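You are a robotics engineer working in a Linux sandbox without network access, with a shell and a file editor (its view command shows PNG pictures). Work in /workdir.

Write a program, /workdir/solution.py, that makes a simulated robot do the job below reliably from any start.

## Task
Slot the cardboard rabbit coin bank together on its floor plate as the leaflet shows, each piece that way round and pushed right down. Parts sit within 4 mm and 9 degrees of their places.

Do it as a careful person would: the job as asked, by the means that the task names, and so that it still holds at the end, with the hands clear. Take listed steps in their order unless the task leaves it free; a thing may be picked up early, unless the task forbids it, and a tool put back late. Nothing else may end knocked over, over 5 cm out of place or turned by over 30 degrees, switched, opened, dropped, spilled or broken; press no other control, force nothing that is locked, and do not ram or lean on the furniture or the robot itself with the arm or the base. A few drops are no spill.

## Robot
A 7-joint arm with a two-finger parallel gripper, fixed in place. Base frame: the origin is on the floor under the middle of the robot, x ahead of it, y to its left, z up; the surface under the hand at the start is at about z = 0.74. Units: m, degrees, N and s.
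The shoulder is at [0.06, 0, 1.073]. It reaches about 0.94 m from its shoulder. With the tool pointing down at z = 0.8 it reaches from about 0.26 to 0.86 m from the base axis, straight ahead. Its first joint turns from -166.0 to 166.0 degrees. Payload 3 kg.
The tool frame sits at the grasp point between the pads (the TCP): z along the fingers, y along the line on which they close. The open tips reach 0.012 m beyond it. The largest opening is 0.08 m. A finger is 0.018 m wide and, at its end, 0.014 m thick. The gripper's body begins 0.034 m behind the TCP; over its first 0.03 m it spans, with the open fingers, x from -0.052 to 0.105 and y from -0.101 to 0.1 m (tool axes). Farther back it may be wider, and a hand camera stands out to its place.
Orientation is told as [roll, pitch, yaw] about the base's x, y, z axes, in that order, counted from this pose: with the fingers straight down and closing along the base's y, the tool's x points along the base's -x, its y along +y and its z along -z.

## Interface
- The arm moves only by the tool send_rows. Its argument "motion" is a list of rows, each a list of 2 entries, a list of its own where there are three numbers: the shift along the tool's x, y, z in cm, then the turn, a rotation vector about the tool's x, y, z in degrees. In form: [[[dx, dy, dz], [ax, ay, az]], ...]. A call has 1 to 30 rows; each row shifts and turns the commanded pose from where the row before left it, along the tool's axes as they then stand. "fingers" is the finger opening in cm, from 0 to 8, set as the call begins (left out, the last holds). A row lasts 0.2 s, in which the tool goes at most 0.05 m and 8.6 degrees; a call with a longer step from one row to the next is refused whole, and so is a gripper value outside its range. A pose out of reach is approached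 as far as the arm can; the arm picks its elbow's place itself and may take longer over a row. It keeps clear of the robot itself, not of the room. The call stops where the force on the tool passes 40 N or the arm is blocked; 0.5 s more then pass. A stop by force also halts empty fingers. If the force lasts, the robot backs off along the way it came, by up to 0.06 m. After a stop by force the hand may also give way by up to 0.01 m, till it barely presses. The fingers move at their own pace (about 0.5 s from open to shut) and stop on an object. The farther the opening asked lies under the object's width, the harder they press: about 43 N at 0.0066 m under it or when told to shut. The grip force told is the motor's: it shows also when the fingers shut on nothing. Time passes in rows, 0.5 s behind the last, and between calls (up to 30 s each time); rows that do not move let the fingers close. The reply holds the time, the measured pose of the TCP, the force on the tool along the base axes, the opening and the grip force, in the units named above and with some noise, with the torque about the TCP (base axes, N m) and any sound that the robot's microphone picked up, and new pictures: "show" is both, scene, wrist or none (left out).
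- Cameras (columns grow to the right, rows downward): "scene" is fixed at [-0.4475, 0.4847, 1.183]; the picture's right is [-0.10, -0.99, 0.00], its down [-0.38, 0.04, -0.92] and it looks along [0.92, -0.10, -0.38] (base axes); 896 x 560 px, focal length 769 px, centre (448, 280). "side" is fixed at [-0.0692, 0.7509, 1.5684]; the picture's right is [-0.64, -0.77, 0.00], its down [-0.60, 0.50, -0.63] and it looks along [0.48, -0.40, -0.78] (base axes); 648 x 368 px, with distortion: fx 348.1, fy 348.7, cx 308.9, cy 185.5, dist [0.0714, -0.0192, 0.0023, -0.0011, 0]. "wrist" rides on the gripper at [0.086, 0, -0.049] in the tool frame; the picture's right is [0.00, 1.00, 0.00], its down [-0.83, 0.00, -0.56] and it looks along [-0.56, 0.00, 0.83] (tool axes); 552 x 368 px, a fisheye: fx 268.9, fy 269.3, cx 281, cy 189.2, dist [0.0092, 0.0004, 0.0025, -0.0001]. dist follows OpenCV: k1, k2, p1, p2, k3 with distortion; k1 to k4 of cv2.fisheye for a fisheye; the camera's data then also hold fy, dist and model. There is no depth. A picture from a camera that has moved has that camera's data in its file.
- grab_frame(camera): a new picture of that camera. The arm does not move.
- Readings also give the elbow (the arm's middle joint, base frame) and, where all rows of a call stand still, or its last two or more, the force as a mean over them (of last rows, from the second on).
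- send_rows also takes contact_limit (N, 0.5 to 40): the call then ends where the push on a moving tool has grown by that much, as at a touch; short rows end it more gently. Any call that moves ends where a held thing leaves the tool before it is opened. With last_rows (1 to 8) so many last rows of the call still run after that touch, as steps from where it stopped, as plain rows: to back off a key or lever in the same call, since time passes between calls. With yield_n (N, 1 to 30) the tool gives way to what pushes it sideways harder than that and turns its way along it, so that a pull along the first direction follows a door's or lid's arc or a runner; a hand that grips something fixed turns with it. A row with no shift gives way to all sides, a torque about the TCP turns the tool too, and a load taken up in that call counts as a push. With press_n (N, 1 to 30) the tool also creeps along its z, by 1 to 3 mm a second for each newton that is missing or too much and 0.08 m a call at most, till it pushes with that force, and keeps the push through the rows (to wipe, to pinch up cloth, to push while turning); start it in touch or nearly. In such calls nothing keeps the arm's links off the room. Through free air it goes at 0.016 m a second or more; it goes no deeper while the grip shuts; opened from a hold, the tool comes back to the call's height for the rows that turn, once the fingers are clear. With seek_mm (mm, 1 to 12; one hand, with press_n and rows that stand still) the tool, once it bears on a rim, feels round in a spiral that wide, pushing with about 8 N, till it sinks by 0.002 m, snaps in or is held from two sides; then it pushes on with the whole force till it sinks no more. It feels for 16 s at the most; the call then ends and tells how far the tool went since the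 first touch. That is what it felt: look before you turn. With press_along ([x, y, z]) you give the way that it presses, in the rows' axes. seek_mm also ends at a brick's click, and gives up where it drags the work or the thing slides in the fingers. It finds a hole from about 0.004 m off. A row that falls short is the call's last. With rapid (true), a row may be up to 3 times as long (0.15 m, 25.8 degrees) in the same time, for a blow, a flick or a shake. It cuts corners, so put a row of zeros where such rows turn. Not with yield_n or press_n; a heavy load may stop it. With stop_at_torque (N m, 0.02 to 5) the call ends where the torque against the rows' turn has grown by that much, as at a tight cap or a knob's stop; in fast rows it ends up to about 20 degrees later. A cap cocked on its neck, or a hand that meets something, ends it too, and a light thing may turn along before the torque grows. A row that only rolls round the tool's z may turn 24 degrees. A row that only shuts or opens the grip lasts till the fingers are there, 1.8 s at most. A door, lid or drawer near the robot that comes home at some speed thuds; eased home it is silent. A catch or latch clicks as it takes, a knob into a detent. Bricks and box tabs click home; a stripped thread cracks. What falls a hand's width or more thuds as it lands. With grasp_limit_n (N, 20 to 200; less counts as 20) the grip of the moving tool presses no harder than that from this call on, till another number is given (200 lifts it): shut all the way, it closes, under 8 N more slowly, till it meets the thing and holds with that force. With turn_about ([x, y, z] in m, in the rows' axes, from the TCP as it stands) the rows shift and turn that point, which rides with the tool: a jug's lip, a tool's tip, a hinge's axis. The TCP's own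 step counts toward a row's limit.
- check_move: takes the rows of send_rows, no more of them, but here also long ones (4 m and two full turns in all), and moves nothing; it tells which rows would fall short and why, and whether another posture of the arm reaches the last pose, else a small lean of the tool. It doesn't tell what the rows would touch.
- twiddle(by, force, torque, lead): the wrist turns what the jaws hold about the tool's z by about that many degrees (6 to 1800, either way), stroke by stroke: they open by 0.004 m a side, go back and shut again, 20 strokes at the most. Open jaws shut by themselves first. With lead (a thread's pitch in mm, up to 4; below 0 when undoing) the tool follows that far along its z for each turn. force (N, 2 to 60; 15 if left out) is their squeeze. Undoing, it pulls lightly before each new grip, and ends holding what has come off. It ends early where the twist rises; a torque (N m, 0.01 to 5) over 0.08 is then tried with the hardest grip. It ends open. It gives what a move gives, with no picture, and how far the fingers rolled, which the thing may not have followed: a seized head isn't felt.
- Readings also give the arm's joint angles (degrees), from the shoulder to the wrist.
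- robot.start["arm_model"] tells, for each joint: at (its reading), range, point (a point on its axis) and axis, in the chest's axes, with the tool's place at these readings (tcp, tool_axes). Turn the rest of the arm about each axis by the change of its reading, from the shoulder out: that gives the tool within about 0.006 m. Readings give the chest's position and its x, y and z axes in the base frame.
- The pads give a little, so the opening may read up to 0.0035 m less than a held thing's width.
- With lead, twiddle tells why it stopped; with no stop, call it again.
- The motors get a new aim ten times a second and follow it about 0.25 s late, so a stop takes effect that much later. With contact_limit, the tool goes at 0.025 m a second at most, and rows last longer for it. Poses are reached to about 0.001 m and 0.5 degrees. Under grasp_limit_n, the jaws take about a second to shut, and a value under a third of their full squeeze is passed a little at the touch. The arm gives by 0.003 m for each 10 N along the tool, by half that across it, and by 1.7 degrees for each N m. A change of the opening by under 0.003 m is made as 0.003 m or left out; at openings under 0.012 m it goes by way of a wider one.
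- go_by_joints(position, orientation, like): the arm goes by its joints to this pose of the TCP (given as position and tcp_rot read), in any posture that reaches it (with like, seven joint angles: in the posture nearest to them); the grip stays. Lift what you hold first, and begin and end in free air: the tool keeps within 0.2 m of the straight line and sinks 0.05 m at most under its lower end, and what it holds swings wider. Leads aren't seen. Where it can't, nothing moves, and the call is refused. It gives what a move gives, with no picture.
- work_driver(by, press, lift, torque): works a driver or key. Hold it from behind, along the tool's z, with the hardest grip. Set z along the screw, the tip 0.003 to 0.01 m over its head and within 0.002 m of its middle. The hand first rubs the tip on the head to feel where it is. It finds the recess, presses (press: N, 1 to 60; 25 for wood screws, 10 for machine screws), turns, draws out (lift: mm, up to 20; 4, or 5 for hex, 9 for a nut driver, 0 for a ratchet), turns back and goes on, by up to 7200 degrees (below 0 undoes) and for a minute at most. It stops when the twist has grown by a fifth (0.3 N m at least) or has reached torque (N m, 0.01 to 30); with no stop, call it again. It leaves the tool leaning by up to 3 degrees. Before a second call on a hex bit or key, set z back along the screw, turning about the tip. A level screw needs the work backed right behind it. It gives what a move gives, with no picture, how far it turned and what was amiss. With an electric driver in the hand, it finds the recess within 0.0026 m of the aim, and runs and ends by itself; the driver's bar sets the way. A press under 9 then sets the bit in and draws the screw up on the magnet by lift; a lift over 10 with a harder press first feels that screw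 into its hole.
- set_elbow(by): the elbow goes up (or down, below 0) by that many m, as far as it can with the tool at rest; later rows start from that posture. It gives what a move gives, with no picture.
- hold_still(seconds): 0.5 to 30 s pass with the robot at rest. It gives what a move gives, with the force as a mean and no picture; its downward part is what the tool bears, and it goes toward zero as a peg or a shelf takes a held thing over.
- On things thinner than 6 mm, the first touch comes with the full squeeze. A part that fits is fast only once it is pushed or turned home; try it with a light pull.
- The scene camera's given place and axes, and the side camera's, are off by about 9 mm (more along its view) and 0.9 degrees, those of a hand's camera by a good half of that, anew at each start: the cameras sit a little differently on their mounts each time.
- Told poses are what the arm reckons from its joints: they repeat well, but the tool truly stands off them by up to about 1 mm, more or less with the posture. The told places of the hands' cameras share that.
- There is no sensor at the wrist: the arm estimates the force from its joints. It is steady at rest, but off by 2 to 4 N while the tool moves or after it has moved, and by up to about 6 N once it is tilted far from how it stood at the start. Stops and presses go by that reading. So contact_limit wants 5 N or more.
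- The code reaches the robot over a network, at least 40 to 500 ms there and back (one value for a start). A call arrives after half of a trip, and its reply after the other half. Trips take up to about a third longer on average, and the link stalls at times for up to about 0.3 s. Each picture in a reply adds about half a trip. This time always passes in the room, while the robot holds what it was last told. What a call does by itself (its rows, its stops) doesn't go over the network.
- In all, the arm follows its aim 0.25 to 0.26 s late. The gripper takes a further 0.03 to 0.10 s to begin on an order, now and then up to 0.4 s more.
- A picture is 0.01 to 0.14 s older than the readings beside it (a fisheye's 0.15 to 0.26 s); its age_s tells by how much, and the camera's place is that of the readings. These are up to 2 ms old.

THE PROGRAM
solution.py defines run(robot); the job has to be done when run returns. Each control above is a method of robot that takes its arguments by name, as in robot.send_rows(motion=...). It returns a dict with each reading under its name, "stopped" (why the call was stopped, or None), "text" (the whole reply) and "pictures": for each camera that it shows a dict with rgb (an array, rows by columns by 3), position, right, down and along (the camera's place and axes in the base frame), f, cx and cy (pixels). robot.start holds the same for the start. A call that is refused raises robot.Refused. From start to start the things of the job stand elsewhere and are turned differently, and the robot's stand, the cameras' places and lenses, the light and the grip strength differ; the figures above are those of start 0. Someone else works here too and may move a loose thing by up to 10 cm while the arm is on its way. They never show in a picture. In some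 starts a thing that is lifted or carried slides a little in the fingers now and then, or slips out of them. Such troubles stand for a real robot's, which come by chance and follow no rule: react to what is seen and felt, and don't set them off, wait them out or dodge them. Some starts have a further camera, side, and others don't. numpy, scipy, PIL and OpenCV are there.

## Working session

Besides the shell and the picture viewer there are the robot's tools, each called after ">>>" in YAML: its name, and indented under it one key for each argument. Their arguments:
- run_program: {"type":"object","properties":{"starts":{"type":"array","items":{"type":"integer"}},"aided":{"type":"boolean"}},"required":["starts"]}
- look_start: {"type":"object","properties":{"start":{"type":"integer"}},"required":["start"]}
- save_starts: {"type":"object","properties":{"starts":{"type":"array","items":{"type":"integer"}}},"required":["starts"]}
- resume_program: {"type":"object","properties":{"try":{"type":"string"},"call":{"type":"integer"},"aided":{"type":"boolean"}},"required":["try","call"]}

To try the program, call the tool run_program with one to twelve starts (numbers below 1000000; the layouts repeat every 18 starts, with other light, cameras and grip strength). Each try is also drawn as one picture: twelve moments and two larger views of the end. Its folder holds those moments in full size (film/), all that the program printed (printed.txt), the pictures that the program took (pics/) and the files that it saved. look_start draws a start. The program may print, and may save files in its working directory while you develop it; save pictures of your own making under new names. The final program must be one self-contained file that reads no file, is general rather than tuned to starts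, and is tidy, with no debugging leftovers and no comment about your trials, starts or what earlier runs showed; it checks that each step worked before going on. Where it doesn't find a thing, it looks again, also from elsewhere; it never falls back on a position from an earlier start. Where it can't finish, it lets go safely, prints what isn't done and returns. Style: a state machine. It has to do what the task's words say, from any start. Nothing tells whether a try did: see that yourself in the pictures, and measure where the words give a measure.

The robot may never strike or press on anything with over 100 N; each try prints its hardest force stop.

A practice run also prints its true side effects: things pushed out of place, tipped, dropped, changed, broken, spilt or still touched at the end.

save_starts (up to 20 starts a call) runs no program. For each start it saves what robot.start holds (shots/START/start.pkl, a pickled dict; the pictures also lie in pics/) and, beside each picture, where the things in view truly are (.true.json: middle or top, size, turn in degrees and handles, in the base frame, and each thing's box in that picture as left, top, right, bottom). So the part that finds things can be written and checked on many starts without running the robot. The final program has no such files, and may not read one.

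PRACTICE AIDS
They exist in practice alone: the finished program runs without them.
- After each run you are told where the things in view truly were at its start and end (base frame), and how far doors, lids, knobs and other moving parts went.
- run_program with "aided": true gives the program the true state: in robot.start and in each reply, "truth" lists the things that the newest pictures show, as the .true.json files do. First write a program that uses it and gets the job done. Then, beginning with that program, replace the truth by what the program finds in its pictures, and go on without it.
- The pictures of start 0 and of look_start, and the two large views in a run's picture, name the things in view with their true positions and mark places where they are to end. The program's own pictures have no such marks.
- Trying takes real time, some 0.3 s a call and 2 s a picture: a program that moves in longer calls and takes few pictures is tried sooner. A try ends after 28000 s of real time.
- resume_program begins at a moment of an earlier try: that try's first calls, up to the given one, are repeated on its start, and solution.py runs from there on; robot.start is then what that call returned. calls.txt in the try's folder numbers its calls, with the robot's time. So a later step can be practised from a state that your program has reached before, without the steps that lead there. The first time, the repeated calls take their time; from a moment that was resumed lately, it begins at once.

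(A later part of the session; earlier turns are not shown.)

View /workdir/v/x.png

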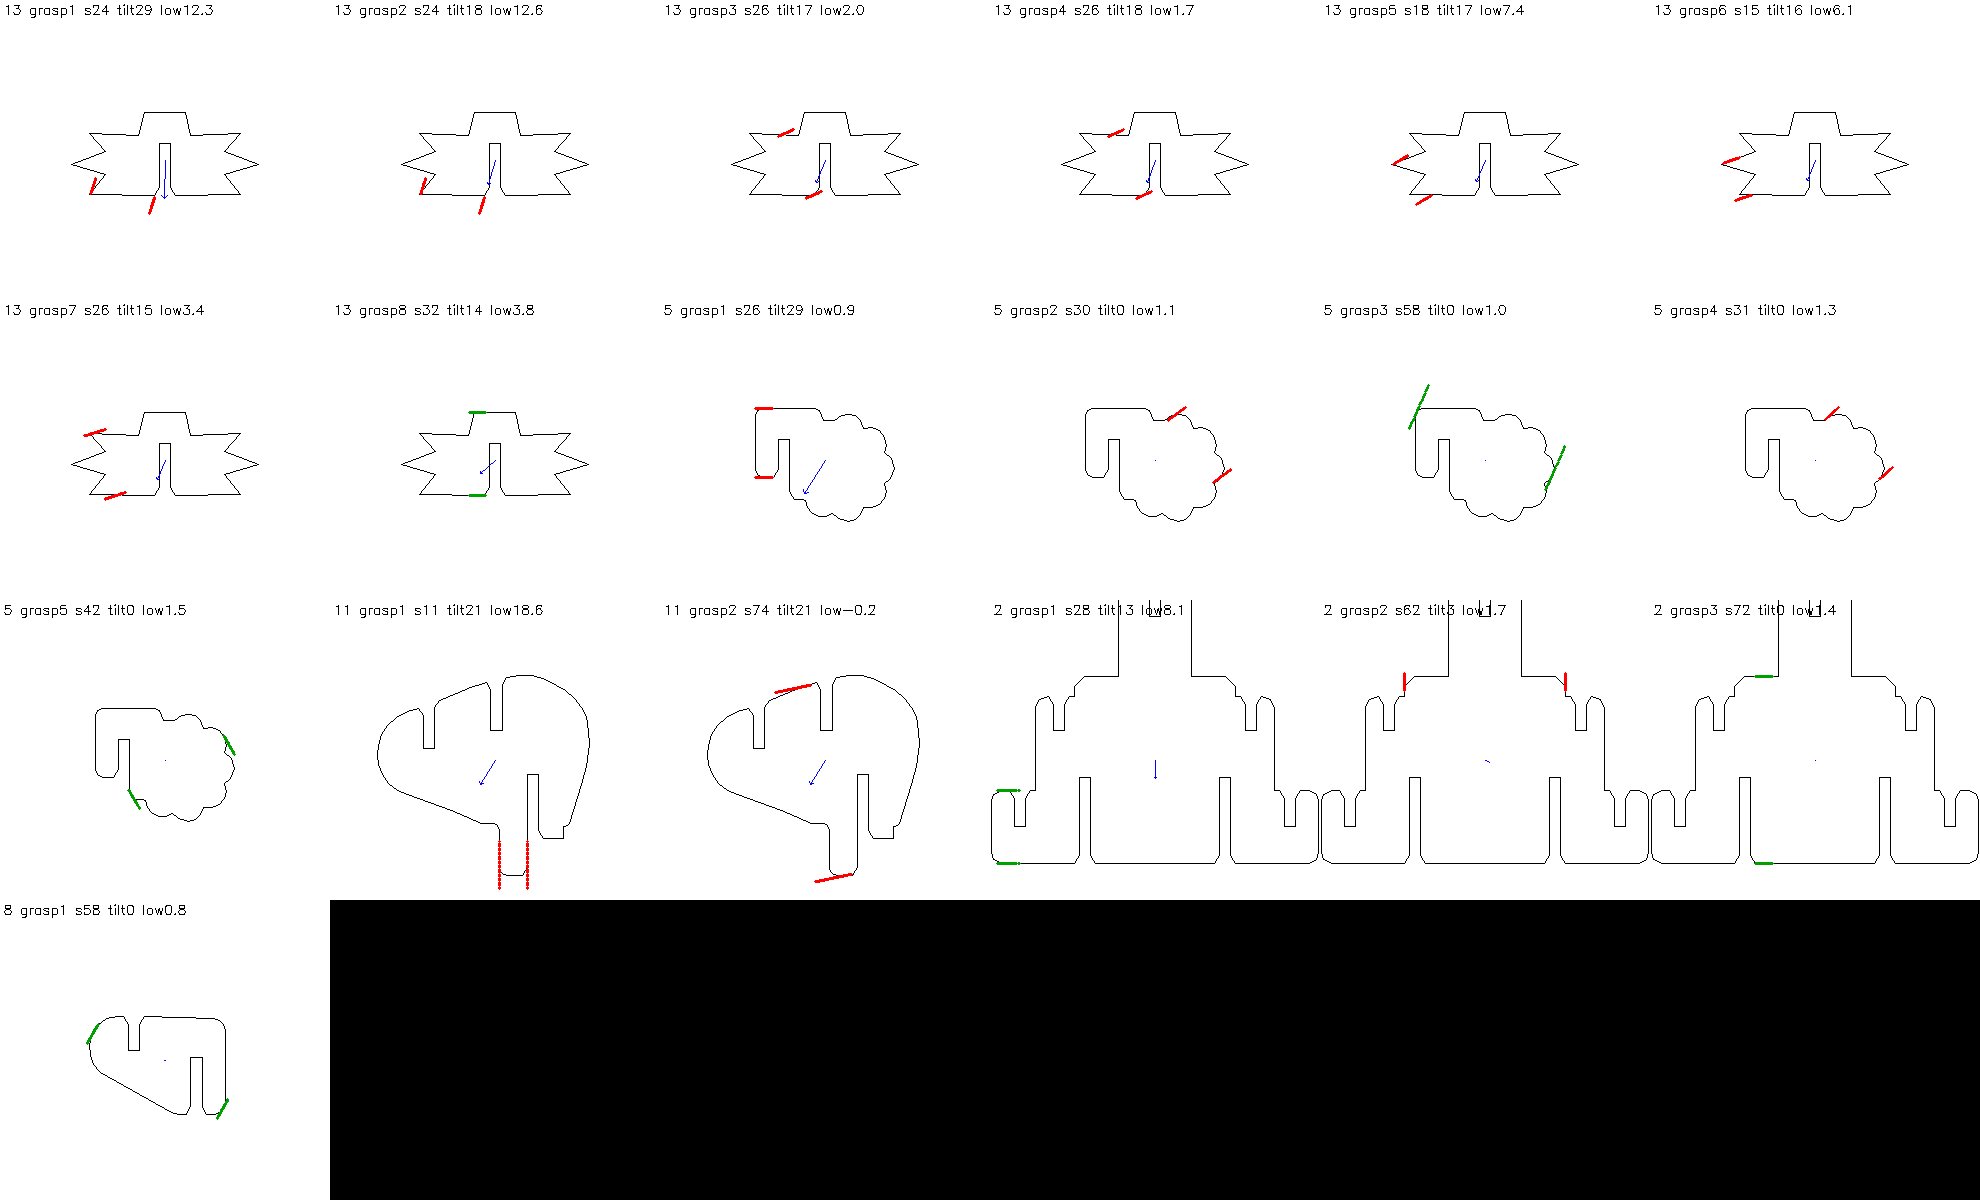

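```bash
cd /workdir && cat build_dev.sh && wc -l src/*.py && cat src/a_head.py src/b_parts.py
```

```text
cat src/a_head.py src/b_parts.py src/c_view.py src/d_arm.py src/e_fit.py src/f_find.py src/f_grips.py src/g_job.py src/x_dev.py $1 > solution.py && python -c "import solution"
   72 src/a_head.py
  207 src/b_parts.py
  205 src/c_view.py
  128 src/d_arm.py
   81 src/e_fit.py
  180 src/f_find.py
  129 src/f_grips.py
  537 src/g_job.py
   41 src/x_dev.py
   24 src/x_drop.py
   98 src/x_exp1.py
   57 src/x_exp2.py
   37 src/x_exp3.py
   35 src/x_exp4.py
   17 src/x_exp5.py
   28 src/x_exp6.py
 1876 total
"""Slots the cardboard rabbit coin bank together on its floor plate.

Lengths are in mm and angles in degrees. Poses are 4x4 matrices. The board
frame has its origin on the gridded board under the middle of the floor plate,
x along the board (the rabbit looks toward -x), y away from the robot, z up.
A piece's own frame has its outline in the x-z plane.
"""
from collections import namedtuple
from contextlib import suppress
from copy import copy
from dataclasses import dataclass
from functools import cache
from itertools import islice, product

import cv2
import numpy as np
from scipy import ndimage
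from scipy.spatial import ConvexHull, KDTree
from scipy.spatial.transform import Rotation

inv = np.linalg.inv
norm = np.linalg.norm


# ---------------------------------------------------------------- poses

def shift(x=0.0, y=0.0, z=0.0):
    pose = np.eye(4)
    pose[:3, 3] = x, y, z
    return pose


def turn(x=0.0, y=0.0, z=0.0):
    pose = np.eye(4)
    pose[:3, :3] = Rotation.from_rotvec([x, y, z], degrees=True).as_matrix()
    return pose


def twist(six):
    """The pose of a shift and a rotation vector."""
    return shift(*six[:3]) @ turn(*six[3:6])


def untwist(pose):
    return np.r_[pose[:3, 3], Rotation.from_matrix(pose[:3, :3]).as_rotvec(degrees=True)]


def apply(pose, points):
    return np.asarray(points, float) @ pose[:3, :3].T + pose[:3, 3]


def gap(a, b):
    """How far two poses lie apart: a length and an angle."""
    six = untwist(inv(a) @ b)
    return norm(six[:3]), norm(six[3:])


def unit(vectors):
    return vectors / np.maximum(norm(vectors, axis=-1, keepdims=True), 1e-9)


def solve(misfit, start, spread, scale=np.inf, rounds=5):
    """Robust least squares. Each unknown is drawn toward 0 as far as its `spread` is small."""
    x = np.array(start, float)
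    for _ in range(rounds):
        off = misfit(x)
        slope = np.stack([(misfit(x + step) - off) / 1e-3 for step in 1e-3 * np.eye(len(x))], 1)
        weighted = slope.T / (1 + (off / scale) ** 2)
        pull = 1 / np.square(spread, dtype=float) * np.ones(len(x))
        x -= np.linalg.solve(weighted @ slope + np.diag(pull), weighted @ off + pull * x)
    return x


# ---------------------------------------------------------------- the kit

CARD = 4.0
PLATE_HALF = (88, 65)
PLATE_TOP = 8.0
HOLDER_FLOOR = 2.0
RASTER, RASTER_REACH = 0.5, 130
FLAT = turn(x=-90)


Grip = namedtuple("Grip", "pose span")


def by_faces(x, z, lean=0, heading=0):
    """A grip across the card. The heading tells on which side the hand's camera is."""
    return Grip(shift(x, 0, z) @ turn(y=lean) @ turn(z=heading) @ turn(x=180), CARD)


class Slab:
    """A flat body with an outline."""

    def __init__(self, corners, thickness=CARD):
        self.corners, self.half = np.array(corners, float), thickness / 2
        self.raster = np.zeros((int(2 * RASTER_REACH / RASTER),) * 2, np.uint8)
        cv2.fillPoly(self.raster, [np.int32(16 * (self.corners + RASTER_REACH) / RASTER)], 1, shift=4)
        points, tangents = [], []
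        for a, b in zip(self.corners, np.roll(self.corners, -1, 0)):
            count = round(norm(b - a) / 2)
            points += [a + (b - a) * (k + 0.5) / count for k in range(count)]
            tangents += [unit(b - a)] * count
        self.rim = np.insert(points, 1, 0, axis=1)
        self.along = np.insert(tangents, 1, 0, axis=1)
        self.outward = np.cross((0, 1, 0), self.along)
        steps = np.arange(-RASTER_REACH, RASTER_REACH, 6.0)
        grid = np.array(list(product(steps, [0], steps)))
        self.inside = grid[self.covers(grid)]
        self.ring = (self.rim + 4 * self.outward)[::2]
        self.ring = self.ring[~self.covers(self.ring)]
        self.centre = np.insert(np.argwhere(self.raster).mean(0)[::-1] * RASTER - RASTER_REACH, 1, 0)
        self.skin = np.vstack([points + (0, side * self.half, 0) for points in (self.rim, self.inside) for side in (-1, 1)])

    def covers(self, points):
        """Whether points of the slab's plane lie within its outline."""
        cells = np.clip(np.rint((points[..., ::2] + RASTER_REACH) / RASTER), 0, len(self.raster) - 1).astype(int)
        return self.raster[cells[..., 1], cells[..., 0]] > 0


def block(length, width, height, place):
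    """A box that stands on a place, as a slab and its pose."""
    corners = np.array([(-1, -1), (1, -1), (1, 1), (-1, 1)]) * (length / 2, width / 2)
    return Slab(corners, height), place @ shift(z=height / 2) @ FLAT


def cloud(bodies):
    """Points on the skins of bodies, each given as (slab, pose)."""
    return np.vstack([apply(pose, slab.skin) for slab, pose in bodies])


def overlap(slab, pose, bodies):
    """The share of a slab that lies inside other bodies."""
    inside = np.zeros(len(slab.inside), bool)
    for other, where in bodies:
        points = apply(inv(where) @ pose, slab.inside)
        inside |= other.covers(points) & (abs(points[:, 1]) < other.half + 1)
    return inside.mean()


class Kind(Slab):
    """A shape of the kit, which comes in a holder so high. `entry` is the height over its seat
    from which it may touch others on its way down. `way` leads to there, as shifts and turns
    from the seat along the board's axes. `drop` is how far short of the seat the hand has to stop."""

    def __init__(self, outline, mirrored=False, holder=16, grips=(), entry=0.0, way=None, drop=0.0):
        corners = np.array([pair.split(",") for pair in outline.split()], float)
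        super().__init__(np.vstack([corners, corners[::-1] * (-1, 1)]) if mirrored else corners)
        self.mirrored, self.holder, self.grips = mirrored, holder, grips
        self.entry, self.drop = entry, drop
        self.way = way or [(0, 0, entry + 30, 0, 0, 0)]


PLATE = Kind("64,-65 73,-63.2 81,-58 86.2,-50 88,-41 88,41 86.2,50 81,58 73,63.2 64,65", True)
FLANK = Kind(
    """-47,0 -20,0 -20,-5 -17.5,-7.5 17.5,-7.5 20,-5 20,0 45,0 48.3,0.5 51,2 56.5,7.5 60.5,14 63,21 64,29
    62.9,37 60.3,44 56.3,50.3 52.6,54 52,55.5 52,59 51,62.5 48.8,65 45.5,66 42,66 40.2,63 40.2,33 35.8,33
    35.8,63 34,66 10,66 10,70.5 8,73 -8,73 -10,70.5 -10,66 -34,66 -35.8,63 -35.8,33 -40.2,33 -40.2,63
    -42,66 -45,66 -48.5,65 -51,62.5 -52,59 -52,5 -51.3,2.5 -49.5,0.7""",
    grips=[by_faces(0, 48), by_faces(6, 47, 20), by_faces(20, 54, 40)], entry=7.5)
CHEST = Kind(
    """23,0 24.8,3 24.8,33 29.2,33 29.2,3 31,0 59,0 62,1.5 63,4 63,24 62,26.5 59,28 56,28 54.2,25 54.2,14
    49.8,14 49.8,25 48,28 46,28 46,60 44.5,63 41,64 39.2,61 39.2,51 34.8,51 34.8,61 33,64 31,64 31,68 27,72
    14,72 14,106 12.5,109 10,110 4,110 2.2,107 2.2,95""",
    True, grips=[by_faces(0, 85)], entry=66)
RUMP = Kind(
    """23,0 24.8,3 24.8,33 29.2,33 29.2,3 31,0 39,0 42,1.5 43,4 43,52 42,63 39.3,71.5 35.3,79 29.5,85.7
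    22.5,90.7 14.5,94 4,96 2.2,93 2.2,85.3""",
    True, grips=[by_faces(0, 81), by_faces(0, 81, -20), by_faces(-8, 80, -40)], entry=66)
BACK = Kind(
    "10.2,-24.8 10.2,-29 34,-29 35.5,-27.5 35.5,27.5 34,29 10.2,29 10.2,24.8",
    True, holder=10, grips=[Grip(inv(FLAT) @ shift(-22, 0, z) @ turn(y=180), 58) for z in (10, 10.8)],
    way=[(0, 0, 58, 0, 20, 0), (0, 0, 22, 0, 20, 0), (0, -1.5, 20, 0, 0, 0), (0, -1.5, 16, -7, 0, 0),
         (0, -1.5, 6, -7, 0, 0), (0, 0.8, 6, -7, 0, 0), (0, 0.8, 3, 0, 0, 0)])
TAIL = Kind(
    """-2.2,0 2.2,0 2.2,-19.8 4,-23 7.1,-22.9 8.4,-23.6 9.2,-26.1 11.1,-28.5 13.9,-29.7 16.1,-29.7 18.7,-28.5
    21.1,-30.3 24.9,-31.5 27.7,-30.8 29.7,-28.8 30.6,-26.1 33.9,-26.3 36.9,-25.1 38.9,-22.5 39.4,-19.8
    38.7,-16.8 41.1,-15.1 42.7,-11.3 41.4,-7.1 38.7,-4.9 39.4,-2.3 38.9,0.9 36.9,3.5 33.9,4.7 30.6,4.4
    29.6,7.2 27.4,9.2 24.9,9.7 22.1,9.1 19.4,7.5 15.2,7.5 14.6,9.2 13.6,11.2 11.7,12 -8.1,12 -10.1,11.2
    -11,9.2 -11,-11.5 -10.1,-13.6 -8.1,-14.5 -4,-14.5 -2.2,-11.5""",
    grips=[by_faces(25.5, 7.5, 30, 180)], entry=34)
FOOT = Kind(
    """-2.2,0 2.2,0 2.2,-11 4,-14 10.2,-14 12.5,-6.7 13.9,-0.2 13.7,3.8 12.2,7.3 9.5,10.5 6.2,12.5 2,13.8
    -2,13.8 -7,12.3 -13.5,10 -41,0.1 -44,-1.9 -45.8,-4.7 -45.7,-7.7 -43.8,-10.5 -40.5,-12.5 -36,-13.6
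    -31,-14 -4,-14 -2.2,-11""",
    holder=10, grips=[by_faces(-18.5, 13, -25)], entry=28)
PAW = Kind(
    """-2.2,0 2.2,0 2.2,-19 4,-22 7,-21.9 9.3,-20.9 10.6,-19.2 11,-17.2 11,10.3 10.3,12.8 8.8,14.3 6.5,15
    -20,15.6 -21.8,12.6 -21.8,2.8 -26.2,2.8 -26.2,12.6 -28,15.7 -30.5,15.8 -34.5,14.8 -37.7,12.6 -40,9
    -41,4.8 -40.8,0.8 -39.5,-2.7 -37,-5.7 -9.5,-21.3 -7,-21.9 -4,-22 -2.2,-19""",
    holder=10, grips=[by_faces(-29, 4), by_faces(-30, 10)], entry=35)
CARROT = Kind(
    """-39.2,0 -34.8,0 -34.8,-2.7 -33,-5.7 21.1,-10.5 24.6,-10 27.1,-8.5 28.9,-6.5 32.9,-6.5 34.8,-3.5 34.8,0
    39.2,0 39.2,-4 41,-7 43.6,-8.2 48.1,-9.6 53.6,-10.5 56.3,-10.2 57.7,-8.8 57.3,-7 55.1,-5 52.6,-3.5
    52.3,-2.5 53.1,-1.6 57.1,-0.2 58.7,1.8 57.1,3.9 53.1,5.3 52.3,6.3 52.8,7.3 55.4,8.8 57.5,11 57.9,12.7
    56.6,14 53.6,14.5 48.1,13.5 41.1,11.2 35.1,9.2 31.6,9.1 30.1,10 28.6,13.3 26.6,15.5 24.4,16.8 21.1,17.2
    4.6,14.8 -57.9,5.8 -60.4,4.3 -61.4,1.5 -60.4,-1.3 -57.9,-2.8 -46.9,-3.9 -46,-4.5 -45.9,-5.6 -41,-5.7
    -39.2,-2.7""",
    holder=10, grips=[by_faces(22, 19, 22, 180), by_faces(22, 19, 22)], entry=20, drop=6.5)
MUZZLE = Kind(
    """-2.2,0 2.2,0 2.2,-21.6 4,-24.6 12,-24.6 12,-20.1 13.4,-19.8 14.2,-19.1 18.7,-3.9 20.7,3.1 21.9,11.6
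    21.5,16.6 20.5,22.1 18.7,25.6 15.9,29.3 12.4,32.1 9.2,34.1 4.9,36.4 -0.1,37.8 -5.1,38.1 -10,37.1
    -11.8,34.1 -11.8,16.8 -16.2,16.8 -16.2,32.4 -17.9,35.1 -24.1,33.3 -34.1,29.3 -35.9,28.4 -37.8,25.8
    -37.8,9.9 -42.2,9.9 -42.2,22.6 -43.8,25.4 -48.1,24 -52.6,21.8 -55.9,18.8 -58.3,15.1 -59.5,11.1 -59.8,7.1
    -59.3,3.6 -57.9,-0.1 -55.6,-3.4 -52.1,-6.1 -48.1,-8 -31.1,-13.9 -19.6,-18.8 -15.1,-19.1 -13.8,-19.4
    -12.9,-21.4 -12.9,-35.9 -12.4,-37.6 -11.3,-38.7 -9.6,-39 -4,-39 -2.2,-35.9""",
    holder=20, grips=[by_faces(-15, 15)], entry=54)
FACE = Kind(
    """2.2,0 2.2,-26.4 4,-29.4 8.2,-29.3 16.2,-28.3 23.2,-26.4 30.2,-23.9 35.2,-20.7 38.2,-16.7 39.6,-13.2
    39.9,-10.7 39.2,-7.2 37.7,-4.7 34.2,-1.7 32.2,-0.2 31.7,1.3 31.7,6.3 31.2,11.3 30.2,14.8 28.2,18.8
    25.9,22.8 25.9,32.3 25.2,34.8 23.7,36.7 21.7,37.6 20,37.8 18.2,34.8 18.2,25.7 13.8,25.7 13.8,34.8 12,37.8""",
    True, grips=[by_faces(-17, 17), by_faces(17, 17)], entry=50)
WHISKERS = Kind(
    "2.2,0 2.2,-17 4,-20 29,-19.6 23,-12 36,-8 23,-3 29,4 10,3 8,12",
    True, holder=10, grips=[Grip(shift(z=8) @ turn(z=-90) @ turn(x=180), 58)], entry=37)
EAR = Kind(
    """-2.2,0 2.2,0 2.2,-19 4,-22 7.1,-22 9,-21.4 10,-19.4 10,4.4 13.8,11.2 17.2,20.6 19.4,30.6 20.2,40.6
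    19.9,49.4 18.8,56.2 17.2,61.2 14.9,65.6 12.1,68.1 9.1,69 5.9,68.1 2.5,65.6 -0.9,61.2 -3.8,55.6 -6.9,48.1
    -9.4,38.8 -10.5,29.4 -10.6,21.9 -10,10.6 -10,-19.1 -9.1,-21.2 -7.1,-22 -4,-22 -2.2,-19""",
    grips=[by_faces(7, 56)], entry=34)


STOPS = [block(18, 146, 7, shift(x=x)) for x in (-48, 48)] + [block(192, 18, 7, shift(y=y)) for y in (-36, 36)]


def middle(kind, pose):
    rim = apply(pose, kind.rim)
    return (rim.min(0) + rim.max(0)) / 2


def holder(kind, pose):
    """The holder in which a piece stands along the board, or on which the back lies."""
    size = (44, 40) if kind is BACK else (np.ptp(apply(pose, kind.rim)[:, 0]) + 11, 16)
    return block(*size, kind.holder, shift(*middle(kind, pose)[:2]))


def nearest_twin(kind, pose, reference):
    """Of the poses that a symmetric piece's outline cannot tell apart, the one turned least from a reference."""
    flips = [np.eye(4), turn(z=180), turn(x=180), turn(y=180)][:4 if kind is BACK else 2 if kind.mirrored else 1]
    return min((pose @ flip for flip in flips), key=lambda twin: gap(twin, reference)[1])


@dataclass(eq=False)
class Piece:
    """`seat` is where it belongs, `pose` where it was last seen; it slots into the pieces named in `into`."""
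    name: str
    kind: Kind
    seat: np.ndarray
    into: tuple = ()
    pose: np.ndarray = None
    seated: bool = False


def leaflet():
    """The floor plate and the pieces in the order of the leaflet's steps."""
    def at(x, y, z, yaw=0):
        return shift(x, y, PLATE_TOP + z) @ turn(z=yaw)

    flanks = ("far flank", "near flank")
    return [
        Piece("floor plate", PLATE, at(0, 0, -CARD / 2) @ FLAT, pose=at(0, 0, -CARD / 2) @ FLAT, seated=True),
        Piece("far flank", FLANK, at(0, 27, 0), ("floor plate",)),
        Piece("near flank", FLANK, at(0, -27, 0), ("floor plate",)),
        Piece("chest", CHEST, at(-38, 0, 0, -90), flanks),
        Piece("rump", RUMP, at(38, 0, 0, -90), flanks),
        Piece("back", BACK, at(0, 0, 68, 180) @ FLAT, flanks),
        Piece("tail", TAIL, at(38, 0, 85.3), ("rump",)),
        Piece("far foot", FOOT, at(-38, 52, 14), ("chest",)),
        Piece("near foot", FOOT, at(-38, -52, 14), ("chest",)),
        Piece("far paw", PAW, at(-38, 37, 51), ("chest",)),
        Piece("near paw", PAW, at(-38, -37, 51), ("chest",)),
        Piece("carrot", CARROT, at(-62, 0, 53.8, 90), ("far paw", "near paw")),
        Piece("muzzle", MUZZLE, at(-38, 0, 95), ("chest",)),
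        Piece("face", FACE, at(-52, 0, 111.8, -90), ("muzzle",)),
        Piece("whiskers", WHISKERS, at(-78, 0, 104.9, -90), ("muzzle",)),
        Piece("far ear", EAR, at(-52, 16, 137.5), ("face",)),
        Piece("near ear", EAR, at(-52, -16, 137.5), ("face",)),
    ]
```

```bash
cd /workdir && cat src/c_view.py src/d_arm.py
```

```text
# ---------------------------------------------------------------- pictures

def sample(image, pixels):
    """Values of an image at any array of pixel positions; 0 outside it."""
    flat = pixels.reshape(-1, 2).astype(np.float32)
    padded = np.resize(flat, (len(flat) // 1024 + 1, 1024, 2))
    values = cv2.remap(image, padded, None, cv2.INTER_LINEAR)
    return values.reshape((-1,) + image.shape[2:])[:len(flat)].reshape(pixels.shape[:-1] + image.shape[2:])


def warmth(rgb):
    """High on card, print and wood, low on the green board and the blue table."""
    return np.log((rgb[..., 0] + 6) / (rgb[..., 2] + 6))


class View:
    """A picture. `told` is its camera in the base frame as the robot tells it,
    `pose` the camera in the board frame as far as that is known."""

    def __init__(self, picture, tool, opening, cast=None):
        self.focal = np.array([picture["f"], picture.get("fy", picture["f"])])
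        self.centre = np.array([picture["cx"], picture["cy"]])
        self.fisheye = picture["dist"] if picture.get("model") == "fisheye" else None
        self.told = shift(*1000 * np.array(picture["position"]))
        axes = np.array([picture["right"], picture["down"], picture["along"]]).T
        self.told[:3, :3] = Rotation.from_matrix(axes).as_matrix()
        self.pose = None
        rgb = picture["rgb"].astype(np.float32) + 4
        self.size = np.array(rgb.shape[1::-1])
        self.fingers = np.zeros(rgb.shape[:2], np.float32)
        for corners in box_corners(finger_boxes(opening) + [-2, 2]):
            pixels = self.project(apply(tool, corners), self.told)
            cv2.fillConvexPoly(self.fingers, cv2.convexHull(np.int32(pixels)), 1)
        self.cast = self.finger_colour(rgb) if cast is None else cast
        glare = rgb[..., 0] > 250
        rgb /= self.cast
        rgb[glare, 0] = np.maximum(rgb[glare, 0], 1.12 * rgb[glare, 2])
        self.rgb = cv2.GaussianBlur(rgb, (0, 0), 0.6)
        self.grey = np.log(self.rgb).mean(2)
        red, green, blue = cv2.split(np.log(cv2.GaussianBlur(rgb, (0, 0), 1.2)))
        self.green = ((green - red > 0.13) & (green - blue > -0.09)).astype(np.float32)
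        self.board_warmth = np.median(warmth(self.rgb)[self.green > 0]) + 0.1 if self.green.any() else 0.0

    def finger_colour(self, rgb):
        """The hue that the light and the camera give to the grey fingers."""
        colours = cv2.GaussianBlur(rgb, (0, 0), 1.2)[cv2.erode(self.fingers, np.ones((15, 15))) > 0]
        colours = colours[colours.sum(1) >= np.median(colours.sum(1))]
        return np.median(colours / colours[:, 1:2], axis=0)

    def behind_fingers(self, pixels):
        return sample(self.fingers, pixels) > 0

    def project(self, points, pose=None):
        local = apply(inv(self.pose if pose is None else pose), points)
        xy, depth = local[..., :2], local[..., 2:]
        if self.fisheye is None:
            return self.centre + self.focal * xy / np.maximum(depth, 1)
        angle = np.arctan2(norm(xy, axis=-1, keepdims=True), depth)
        bent = angle * np.polyval(np.r_[self.fisheye[::-1], 1], angle ** 2)
        return self.centre + self.focal * unit(xy) * bent

    def shows(self, pixels, margin=6):
        inside = ((pixels > margin) & (pixels < self.size - 1 - margin)).all(-1)
        if self.fisheye is None:
            return inside
        return inside & (norm(pixels - self.centre, axis=-1) < 1.03 * self.focal[0])

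    def against_board(self, points):
        """Whether points have the board behind them, or the table next to its ends and far edge."""
        eye = self.pose[:3, 3]
        ground = eye[:2] + (points[..., :2] - eye[:2]) * eye[2] / np.maximum(eye[2] - points[..., 2:], 1)
        return ((ground > (BOARD_X[0] - 40, BOARD_Y[0])) & (ground < (BOARD_X[1] + 40, BOARD_Y[1] + 90))).all(-1)

    def cover(self, bodies):
        """Where the picture shows these bodies, with a small margin."""
        mask = np.zeros_like(self.green)
        for slab, pose in bodies:
            for y in np.linspace(-slab.half, slab.half, int(slab.half) + 1):
                pixels = self.project(apply(pose, slab.rim + (0, y, 0)))
                if self.shows(pixels).any():
                    cv2.fillPoly(mask, [np.int32(pixels.round())], 1)
        return cv2.dilate(mask, np.ones((5, 5)))

    def flatten(self, image, xs, ys, z=0.0):
        """An image laid onto a level plane of the board frame, and where it was in view."""
        pixels = self.project(np.stack(np.broadcast_arrays(xs[None], ys[:, None], z), -1))
        return sample(image, pixels), self.shows(pixels)


# ---------------------------------------------------------------- the board

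GRID = 20
BOARD_X, BOARD_Y = (-410, 410), (-205, 115)


def grid_samples():
    xs = np.arange(BOARD_X[0] + 10, BOARD_X[1], GRID)
    ys = np.arange(BOARD_Y[0] + 10, BOARD_Y[1], GRID)
    rows = [(x, y + d, 0, 0, 1, 0) for x in xs for y in ys[:-1] for d in (6, 14)]
    rows += [(x + d, y, 0, 1, 0, 0) for x in xs[:-1] for y in ys for d in (6, 14)]
    return np.hsplit(np.array(rows, float), 2)


GRID_POINTS, GRID_ALONG = grid_samples()


def peak(profiles, offsets):
    """Place and height of each profile's highest peak; no height at a profile's end."""
    top = profiles.argmax(1)
    inner = np.clip(top, 1, len(offsets) - 2)
    low, mid, high = (profiles[np.arange(len(top)), inner + k] for k in (-1, 0, 1))
    part = 0.5 * (low - high) / np.minimum(low - 2 * mid + high, -1e-6)
    return offsets[inner] + np.clip(part, -1, 1) * (offsets[1] - offsets[0]), mid * (top == inner)


def find_grid_lines(view, reach):
    """Grid points on bare board, the pixels where their lines are seen, and the lines' normals."""
    pixels = view.project(GRID_POINTS)
    along = view.project(GRID_POINTS + GRID_ALONG) - pixels
    normal = unit(along[:, ::-1] * (-1, 1))
    across = abs(((view.project(GRID_POINTS + GRID_ALONG[:, [1, 0, 2]]) - pixels) * normal).sum(1))
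    keep = view.shows(pixels) & (across * GRID > 8) & (norm(along, axis=1) * GRID > 6)
    keep &= sample(cv2.erode(view.green, np.ones((7, 7))), pixels) > 0.9
    pixels, along, normal = pixels[keep], along[keep], normal[keep]
    offsets = np.arange(-reach - 2.5, reach + 2.51, 0.5)
    across = pixels[:, None] + normal[:, None] * offsets[:, None]
    profiles = np.mean([sample(view.grey, across + k * along[:, None]) for k in range(-3, 4)], 0)
    ridge = profiles[:, 5:-5] - (profiles[:, :-10] + profiles[:, 10:]) / 2
    offset, height = peak(ridge, offsets[5:-5])
    seen = height > 0.03
    return GRID_POINTS[keep][seen], (pixels + normal * offset[:, None])[seen], normal[seen], keep.sum()


def fit_grid(view, reaches=(6, 4, 2, 2)):
    """Sets view.pose by the board's grid; tells whether the grid bears that out."""
    start = view.pose
    for reach in reaches:
        points, pixels, normals, tried = find_grid_lines(view, reach)
        if len(points) < 40:
            return False

        def misfit(six):
            return ((view.project(points, start @ twist(six)) - pixels) * normals).sum(1)

        six = solve(misfit, untwist(inv(start) @ view.pose), (20, 20, 20, 3, 3, 3), reach / 5)
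        view.pose = start @ twist(six)
    good = (abs(misfit(six)) < 0.5).sum()
    view.note = (int(good), int(tried), round(float(np.median(abs(misfit(six)))), 2))  #DBG
    return good >= max(40, 0.6 * tried)


def grid_frame(view):
    """Some frame that lies on the board's grid, from the grid's two waves in the flattened picture."""
    steps = np.arange(-512, 512, 2.0)
    xs, ys = view.pose[0, 3] + steps, view.pose[1, 3] + steps
    ridge = view.grey - cv2.GaussianBlur(view.grey, (0, 0), 2.5)
    bare, shown = view.flatten(cv2.erode(view.green, np.ones((9, 9))), xs, ys)
    weight = bare * shown / (1 + (steps[None] ** 2 + steps[:, None] ** 2) / 250 ** 2) ** 2
    if weight.sum() < 300:
        return None
    lines = view.flatten(ridge, xs, ys)[0] * weight
    power = np.fft.fftshift(abs(np.fft.fft2(lines, (2048, 2048)))).astype(np.float32)
    angle, rate = np.meshgrid(np.radians(np.arange(0, 90, 0.25)), np.linspace(0.9, 1.1, 41) / GRID)
    waves = [rate[..., None] * np.stack([np.cos(angle + a), np.sin(angle + a)], -1) for a in (0, np.pi / 2)]
    best = np.prod([sample(power, 1024 + 4096 * wave) for wave in waves], 0).argmax()
    places = np.stack(np.meshgrid(xs, ys), -1)
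    origin = (places * weight[..., None]).sum((0, 1)) / weight.sum()
    for wave in (wave.reshape(-1, 2)[best] for wave in waves):
        phase = np.angle((lines * np.exp(2j * np.pi * (places - origin) @ wave)).sum())
        origin = origin + phase / (2 * np.pi) * wave / (wave @ wave)
    return shift(*origin) @ turn(z=np.degrees(angle.flat[best])) @ shift(y=-GRID_POINTS[-1, 1] % GRID - GRID)


def find_board(view):
    """Sets view.pose from a level guess of any place and heading; tells whether one pose alone fits."""
    frame = grid_frame(view)
    if frame is None:
        return False
    view.pose = inv(frame) @ view.pose
    if not fit_grid(view, (5, 4, 3, 2, 2)):
        return False
    x, y = np.meshgrid(np.arange(-500, 500, 5) + 2.5, np.arange(-295, 205, 5) + 2.5)
    plate = PLATE.covers(np.stack([x, 0 * x, y], -1) * 1.03)
    board = (abs(x) < BOARD_X[1]) & (y > BOARD_Y[0]) & (y < BOARD_Y[1])
    evidence = [(0, view.green, np.where(board, 1, -4)), (0, 1 - view.green, -0.3 * board),
                (PLATE_TOP, view.green, -9 * plate), (PLATE_TOP, 1 - view.green, 1.3 * plate)]
    xs, ys = np.arange(-1000, 1000, 5) + 2.5, np.arange(-795, 705, 5) + 2.5
    cells = np.arange(-25, 26) * GRID
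    on_line = shift(y=GRID_POINTS[-1, 1])
    found, options = view.pose, []
    for quarter in range(4):
        view.pose = on_line @ turn(z=90 * quarter) @ inv(on_line) @ found
        if (view.told @ inv(view.pose))[:2, 1] @ view.told[:2, 3] < 0:
            continue
        score = sum(cv2.matchTemplate(np.multiply(*view.flatten(image, xs, ys, z)), np.float32(weights), cv2.TM_CCORR)
                    for z, image, weights in evidence)[::4, ::4]
        for index in np.argsort(-score, axis=None)[:2]:
            row, column = np.unravel_index(index, score.shape)
            options.append((score[row, column], shift(-cells[column], -cells[row]) @ view.pose))
    options.sort(key=lambda option: -option[0])
    view.pose = options[0][1]
    view.margin = options[0][0] - options[1][0]  #DBG
    return fit_grid(view, (3, 2, 2)) and options[0][0] - options[1][0] > 120


# ---------------------------------------------------------------- the arm

FINGERS_DOWN = turn(y=180)
STILL = [[0, 0, 0], [0, 0, 0]]


HAND = [((-21, 21), (-102, 102), (-72, -34)), ((-31, 31), (-104, 104), (-112, -72)), ((-54, -20), (-25, 25), (-92, -46)),
        ((70, 112), (-18, 18), (-96, -49)), ((20, 80), (-10, 10), (-112, -72)), ((-48, 48), (-48, 48), (-260, -105))]
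FINGER = [((-9, 9), (0, 14), (-8, 12)), ((-10, 10), (5, 20), (-16, -8)), ((-11, 11), (8, 27), (-34, -16))]


def finger_boxes(opening):
    """Boxes round the fingers, along the tool's axes."""
    finger = np.array(FINGER) + np.array([[0], [opening / 2], [0]])
    return np.vstack([finger, np.sort(finger * [[1], [-1], [1]])])


def box_corners(boxes):
    return np.array([list(product(*box)) for box in boxes])


def clearance(tool, opening, points):
    """How far the hand stays from the points; below 0 where one lies inside it."""
    boxes = np.vstack([HAND, finger_boxes(opening)])
    local = apply(inv(tool), points[norm(points - tool[:3, 3], axis=1) < 270])
    out = abs(local[:, None] - boxes.mean(2)) - np.ptp(boxes, axis=2) / 2
    return np.min(norm(np.maximum(out, 0), axis=2) + np.minimum(out.max(2), 0), initial=50)


class Arm:
    """Moves the tool to poses in the base frame."""

    def __init__(self, robot):
        self.robot = robot
        self.reading = robot.start
        self.aim = self.pose
        model = robot.start["arm_model"]
        chest = shift(*1000 * np.array(robot.start["chest position"]))
        chest[:3, :3] = np.transpose(robot.start["chest axes"])
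        self.rest = np.array(model["at"])
        self.limits = np.array(model["range"])
        self.points = apply(chest, 1000 * np.array(model["point"]))
        self.axes = unit(np.array(model["axis"]) @ chest[:3, :3].T)
        self.rest_pose = self.pose

    @property
    def pose(self):
        pose = shift(*1000 * np.array(self.reading["position"]))
        pose[:3, :3] = Rotation.from_euler("xyz", self.reading["tcp_rot"], degrees=True).as_matrix()
        return pose @ FINGERS_DOWN

    @property
    def opening(self):
        return 1000 * self.reading["gripper_width"]

    def forward(self, joints):
        pose = np.eye(4)
        for point, axis, angle in zip(self.points, self.axes, joints - self.rest):
            pose = pose @ shift(*point) @ turn(*angle * axis) @ shift(*-point)
        return pose @ self.rest_pose

    def split(self, pose):
        """A pose's yaw, on the branch that the last joint can reach, and the tilt that is left."""
        x, y, z, w = Rotation.from_matrix((pose @ FINGERS_DOWN)[:3, :3]).as_quat()
        middle = self.bearing(pose) - self.limits[6].mean()
        yaw = (2 * np.degrees(np.arctan2(z, w)) - middle + 180) % 360 - 180 + middle
        return yaw, untwist(turn(z=-yaw) @ pose @ FINGERS_DOWN)[3:]

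    def bearing(self, pose):
        x, y, _ = pose[:3, 3] - self.points[1]
        return np.degrees(np.arctan2(y, x))

    def posture(self, pose):
        """Joint angles for a pose with the elbow up, and how far they stay from limits and full stretch."""
        bearing = self.bearing(pose)
        easy = np.array([bearing, 20, 0, 100, 0, 60, bearing - self.split(pose)[0]])

        def misfit(change):
            return untwist(inv(pose) @ self.forward(easy + change)) * (1, 1, 1, 5, 5, 5)

        change = np.zeros(7)
        for spread in (0.1, 0.3, 1, 3):
            change = solve(misfit, change, spread * np.array([3, 3, 1, 3, 3, 3, 3]), rounds=3)
        joints = easy + change
        room = min((joints - self.limits[:, 0]).min(), (self.limits[:, 1] - joints).min(), joints[3] - 42)
        return joints, room if norm(misfit(change)) < 2 else -90

    def row_to(self, pose):
        """The row that leads the aim to a pose, rounded as the robot takes it."""
        six = untwist(inv(self.aim) @ pose)
        step, swing = (six[:3] / 10).round(2), six[3:].round(2)
        self.aim = self.aim @ shift(*10 * step) @ turn(*swing)
        return [step.tolist(), swing.tolist()]

    def rows_to(self, goal, step):
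        origin = self.aim
        (yaw0, tilt0), (yaw1, tilt1) = self.split(origin), self.split(goal)
        way = goal[:3, 3] - origin[:3, 3]
        swing = np.hypot(yaw1 - yaw0, norm(tilt1 - tilt0))
        count = int(np.ceil(max(norm(way) / step, swing / 7.5) - 0.02))
        return [self.row_to(shift(*origin[:3, 3] + part * way) @ turn(z=yaw0 + part * (yaw1 - yaw0))
                            @ turn(*tilt0 + part * (tilt1 - tilt0)) @ FINGERS_DOWN)
                for part in np.arange(1, count + 1) / max(count, 1)]

    def move(self, *legs, show="none", **options):
        """Goes straight from pose to pose, each leg given as (pose, mm a row); tells why it ended early, if it did."""
        rows = [row for goal, step in legs for row in self.rows_to(goal, step)]
        if show != "none":
            rows += [STILL] * 3
        calls = [rows[first:first + 30] for first in range(0, len(rows), 30)] or [[STILL]]
        for call in calls:
            self.reading = self.robot.send_rows(motion=call, show=show if call is calls[-1] else "none", **options)
            why = self.reading["stopped"] or ("out of reach" in self.reading["text"] and "out of reach")
            if why:
                self.aim = self.pose
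                return why
        if show != "none":
            self.aim = self.pose
        return None

    def unwind(self):
        """Brings the elbow back up where it has wandered; needs free air round the hand."""
        joints = self.posture(self.aim)[0]
        orientation = Rotation.from_matrix((self.aim @ FINGERS_DOWN)[:3, :3]).as_euler("xyz", degrees=True)
        with suppress(self.robot.Refused):
            self.reading = self.robot.go_by_joints(position=(self.aim[:3, 3] / 1000).tolist(),
                                                   orientation=orientation.tolist(), like=joints.tolist())
```

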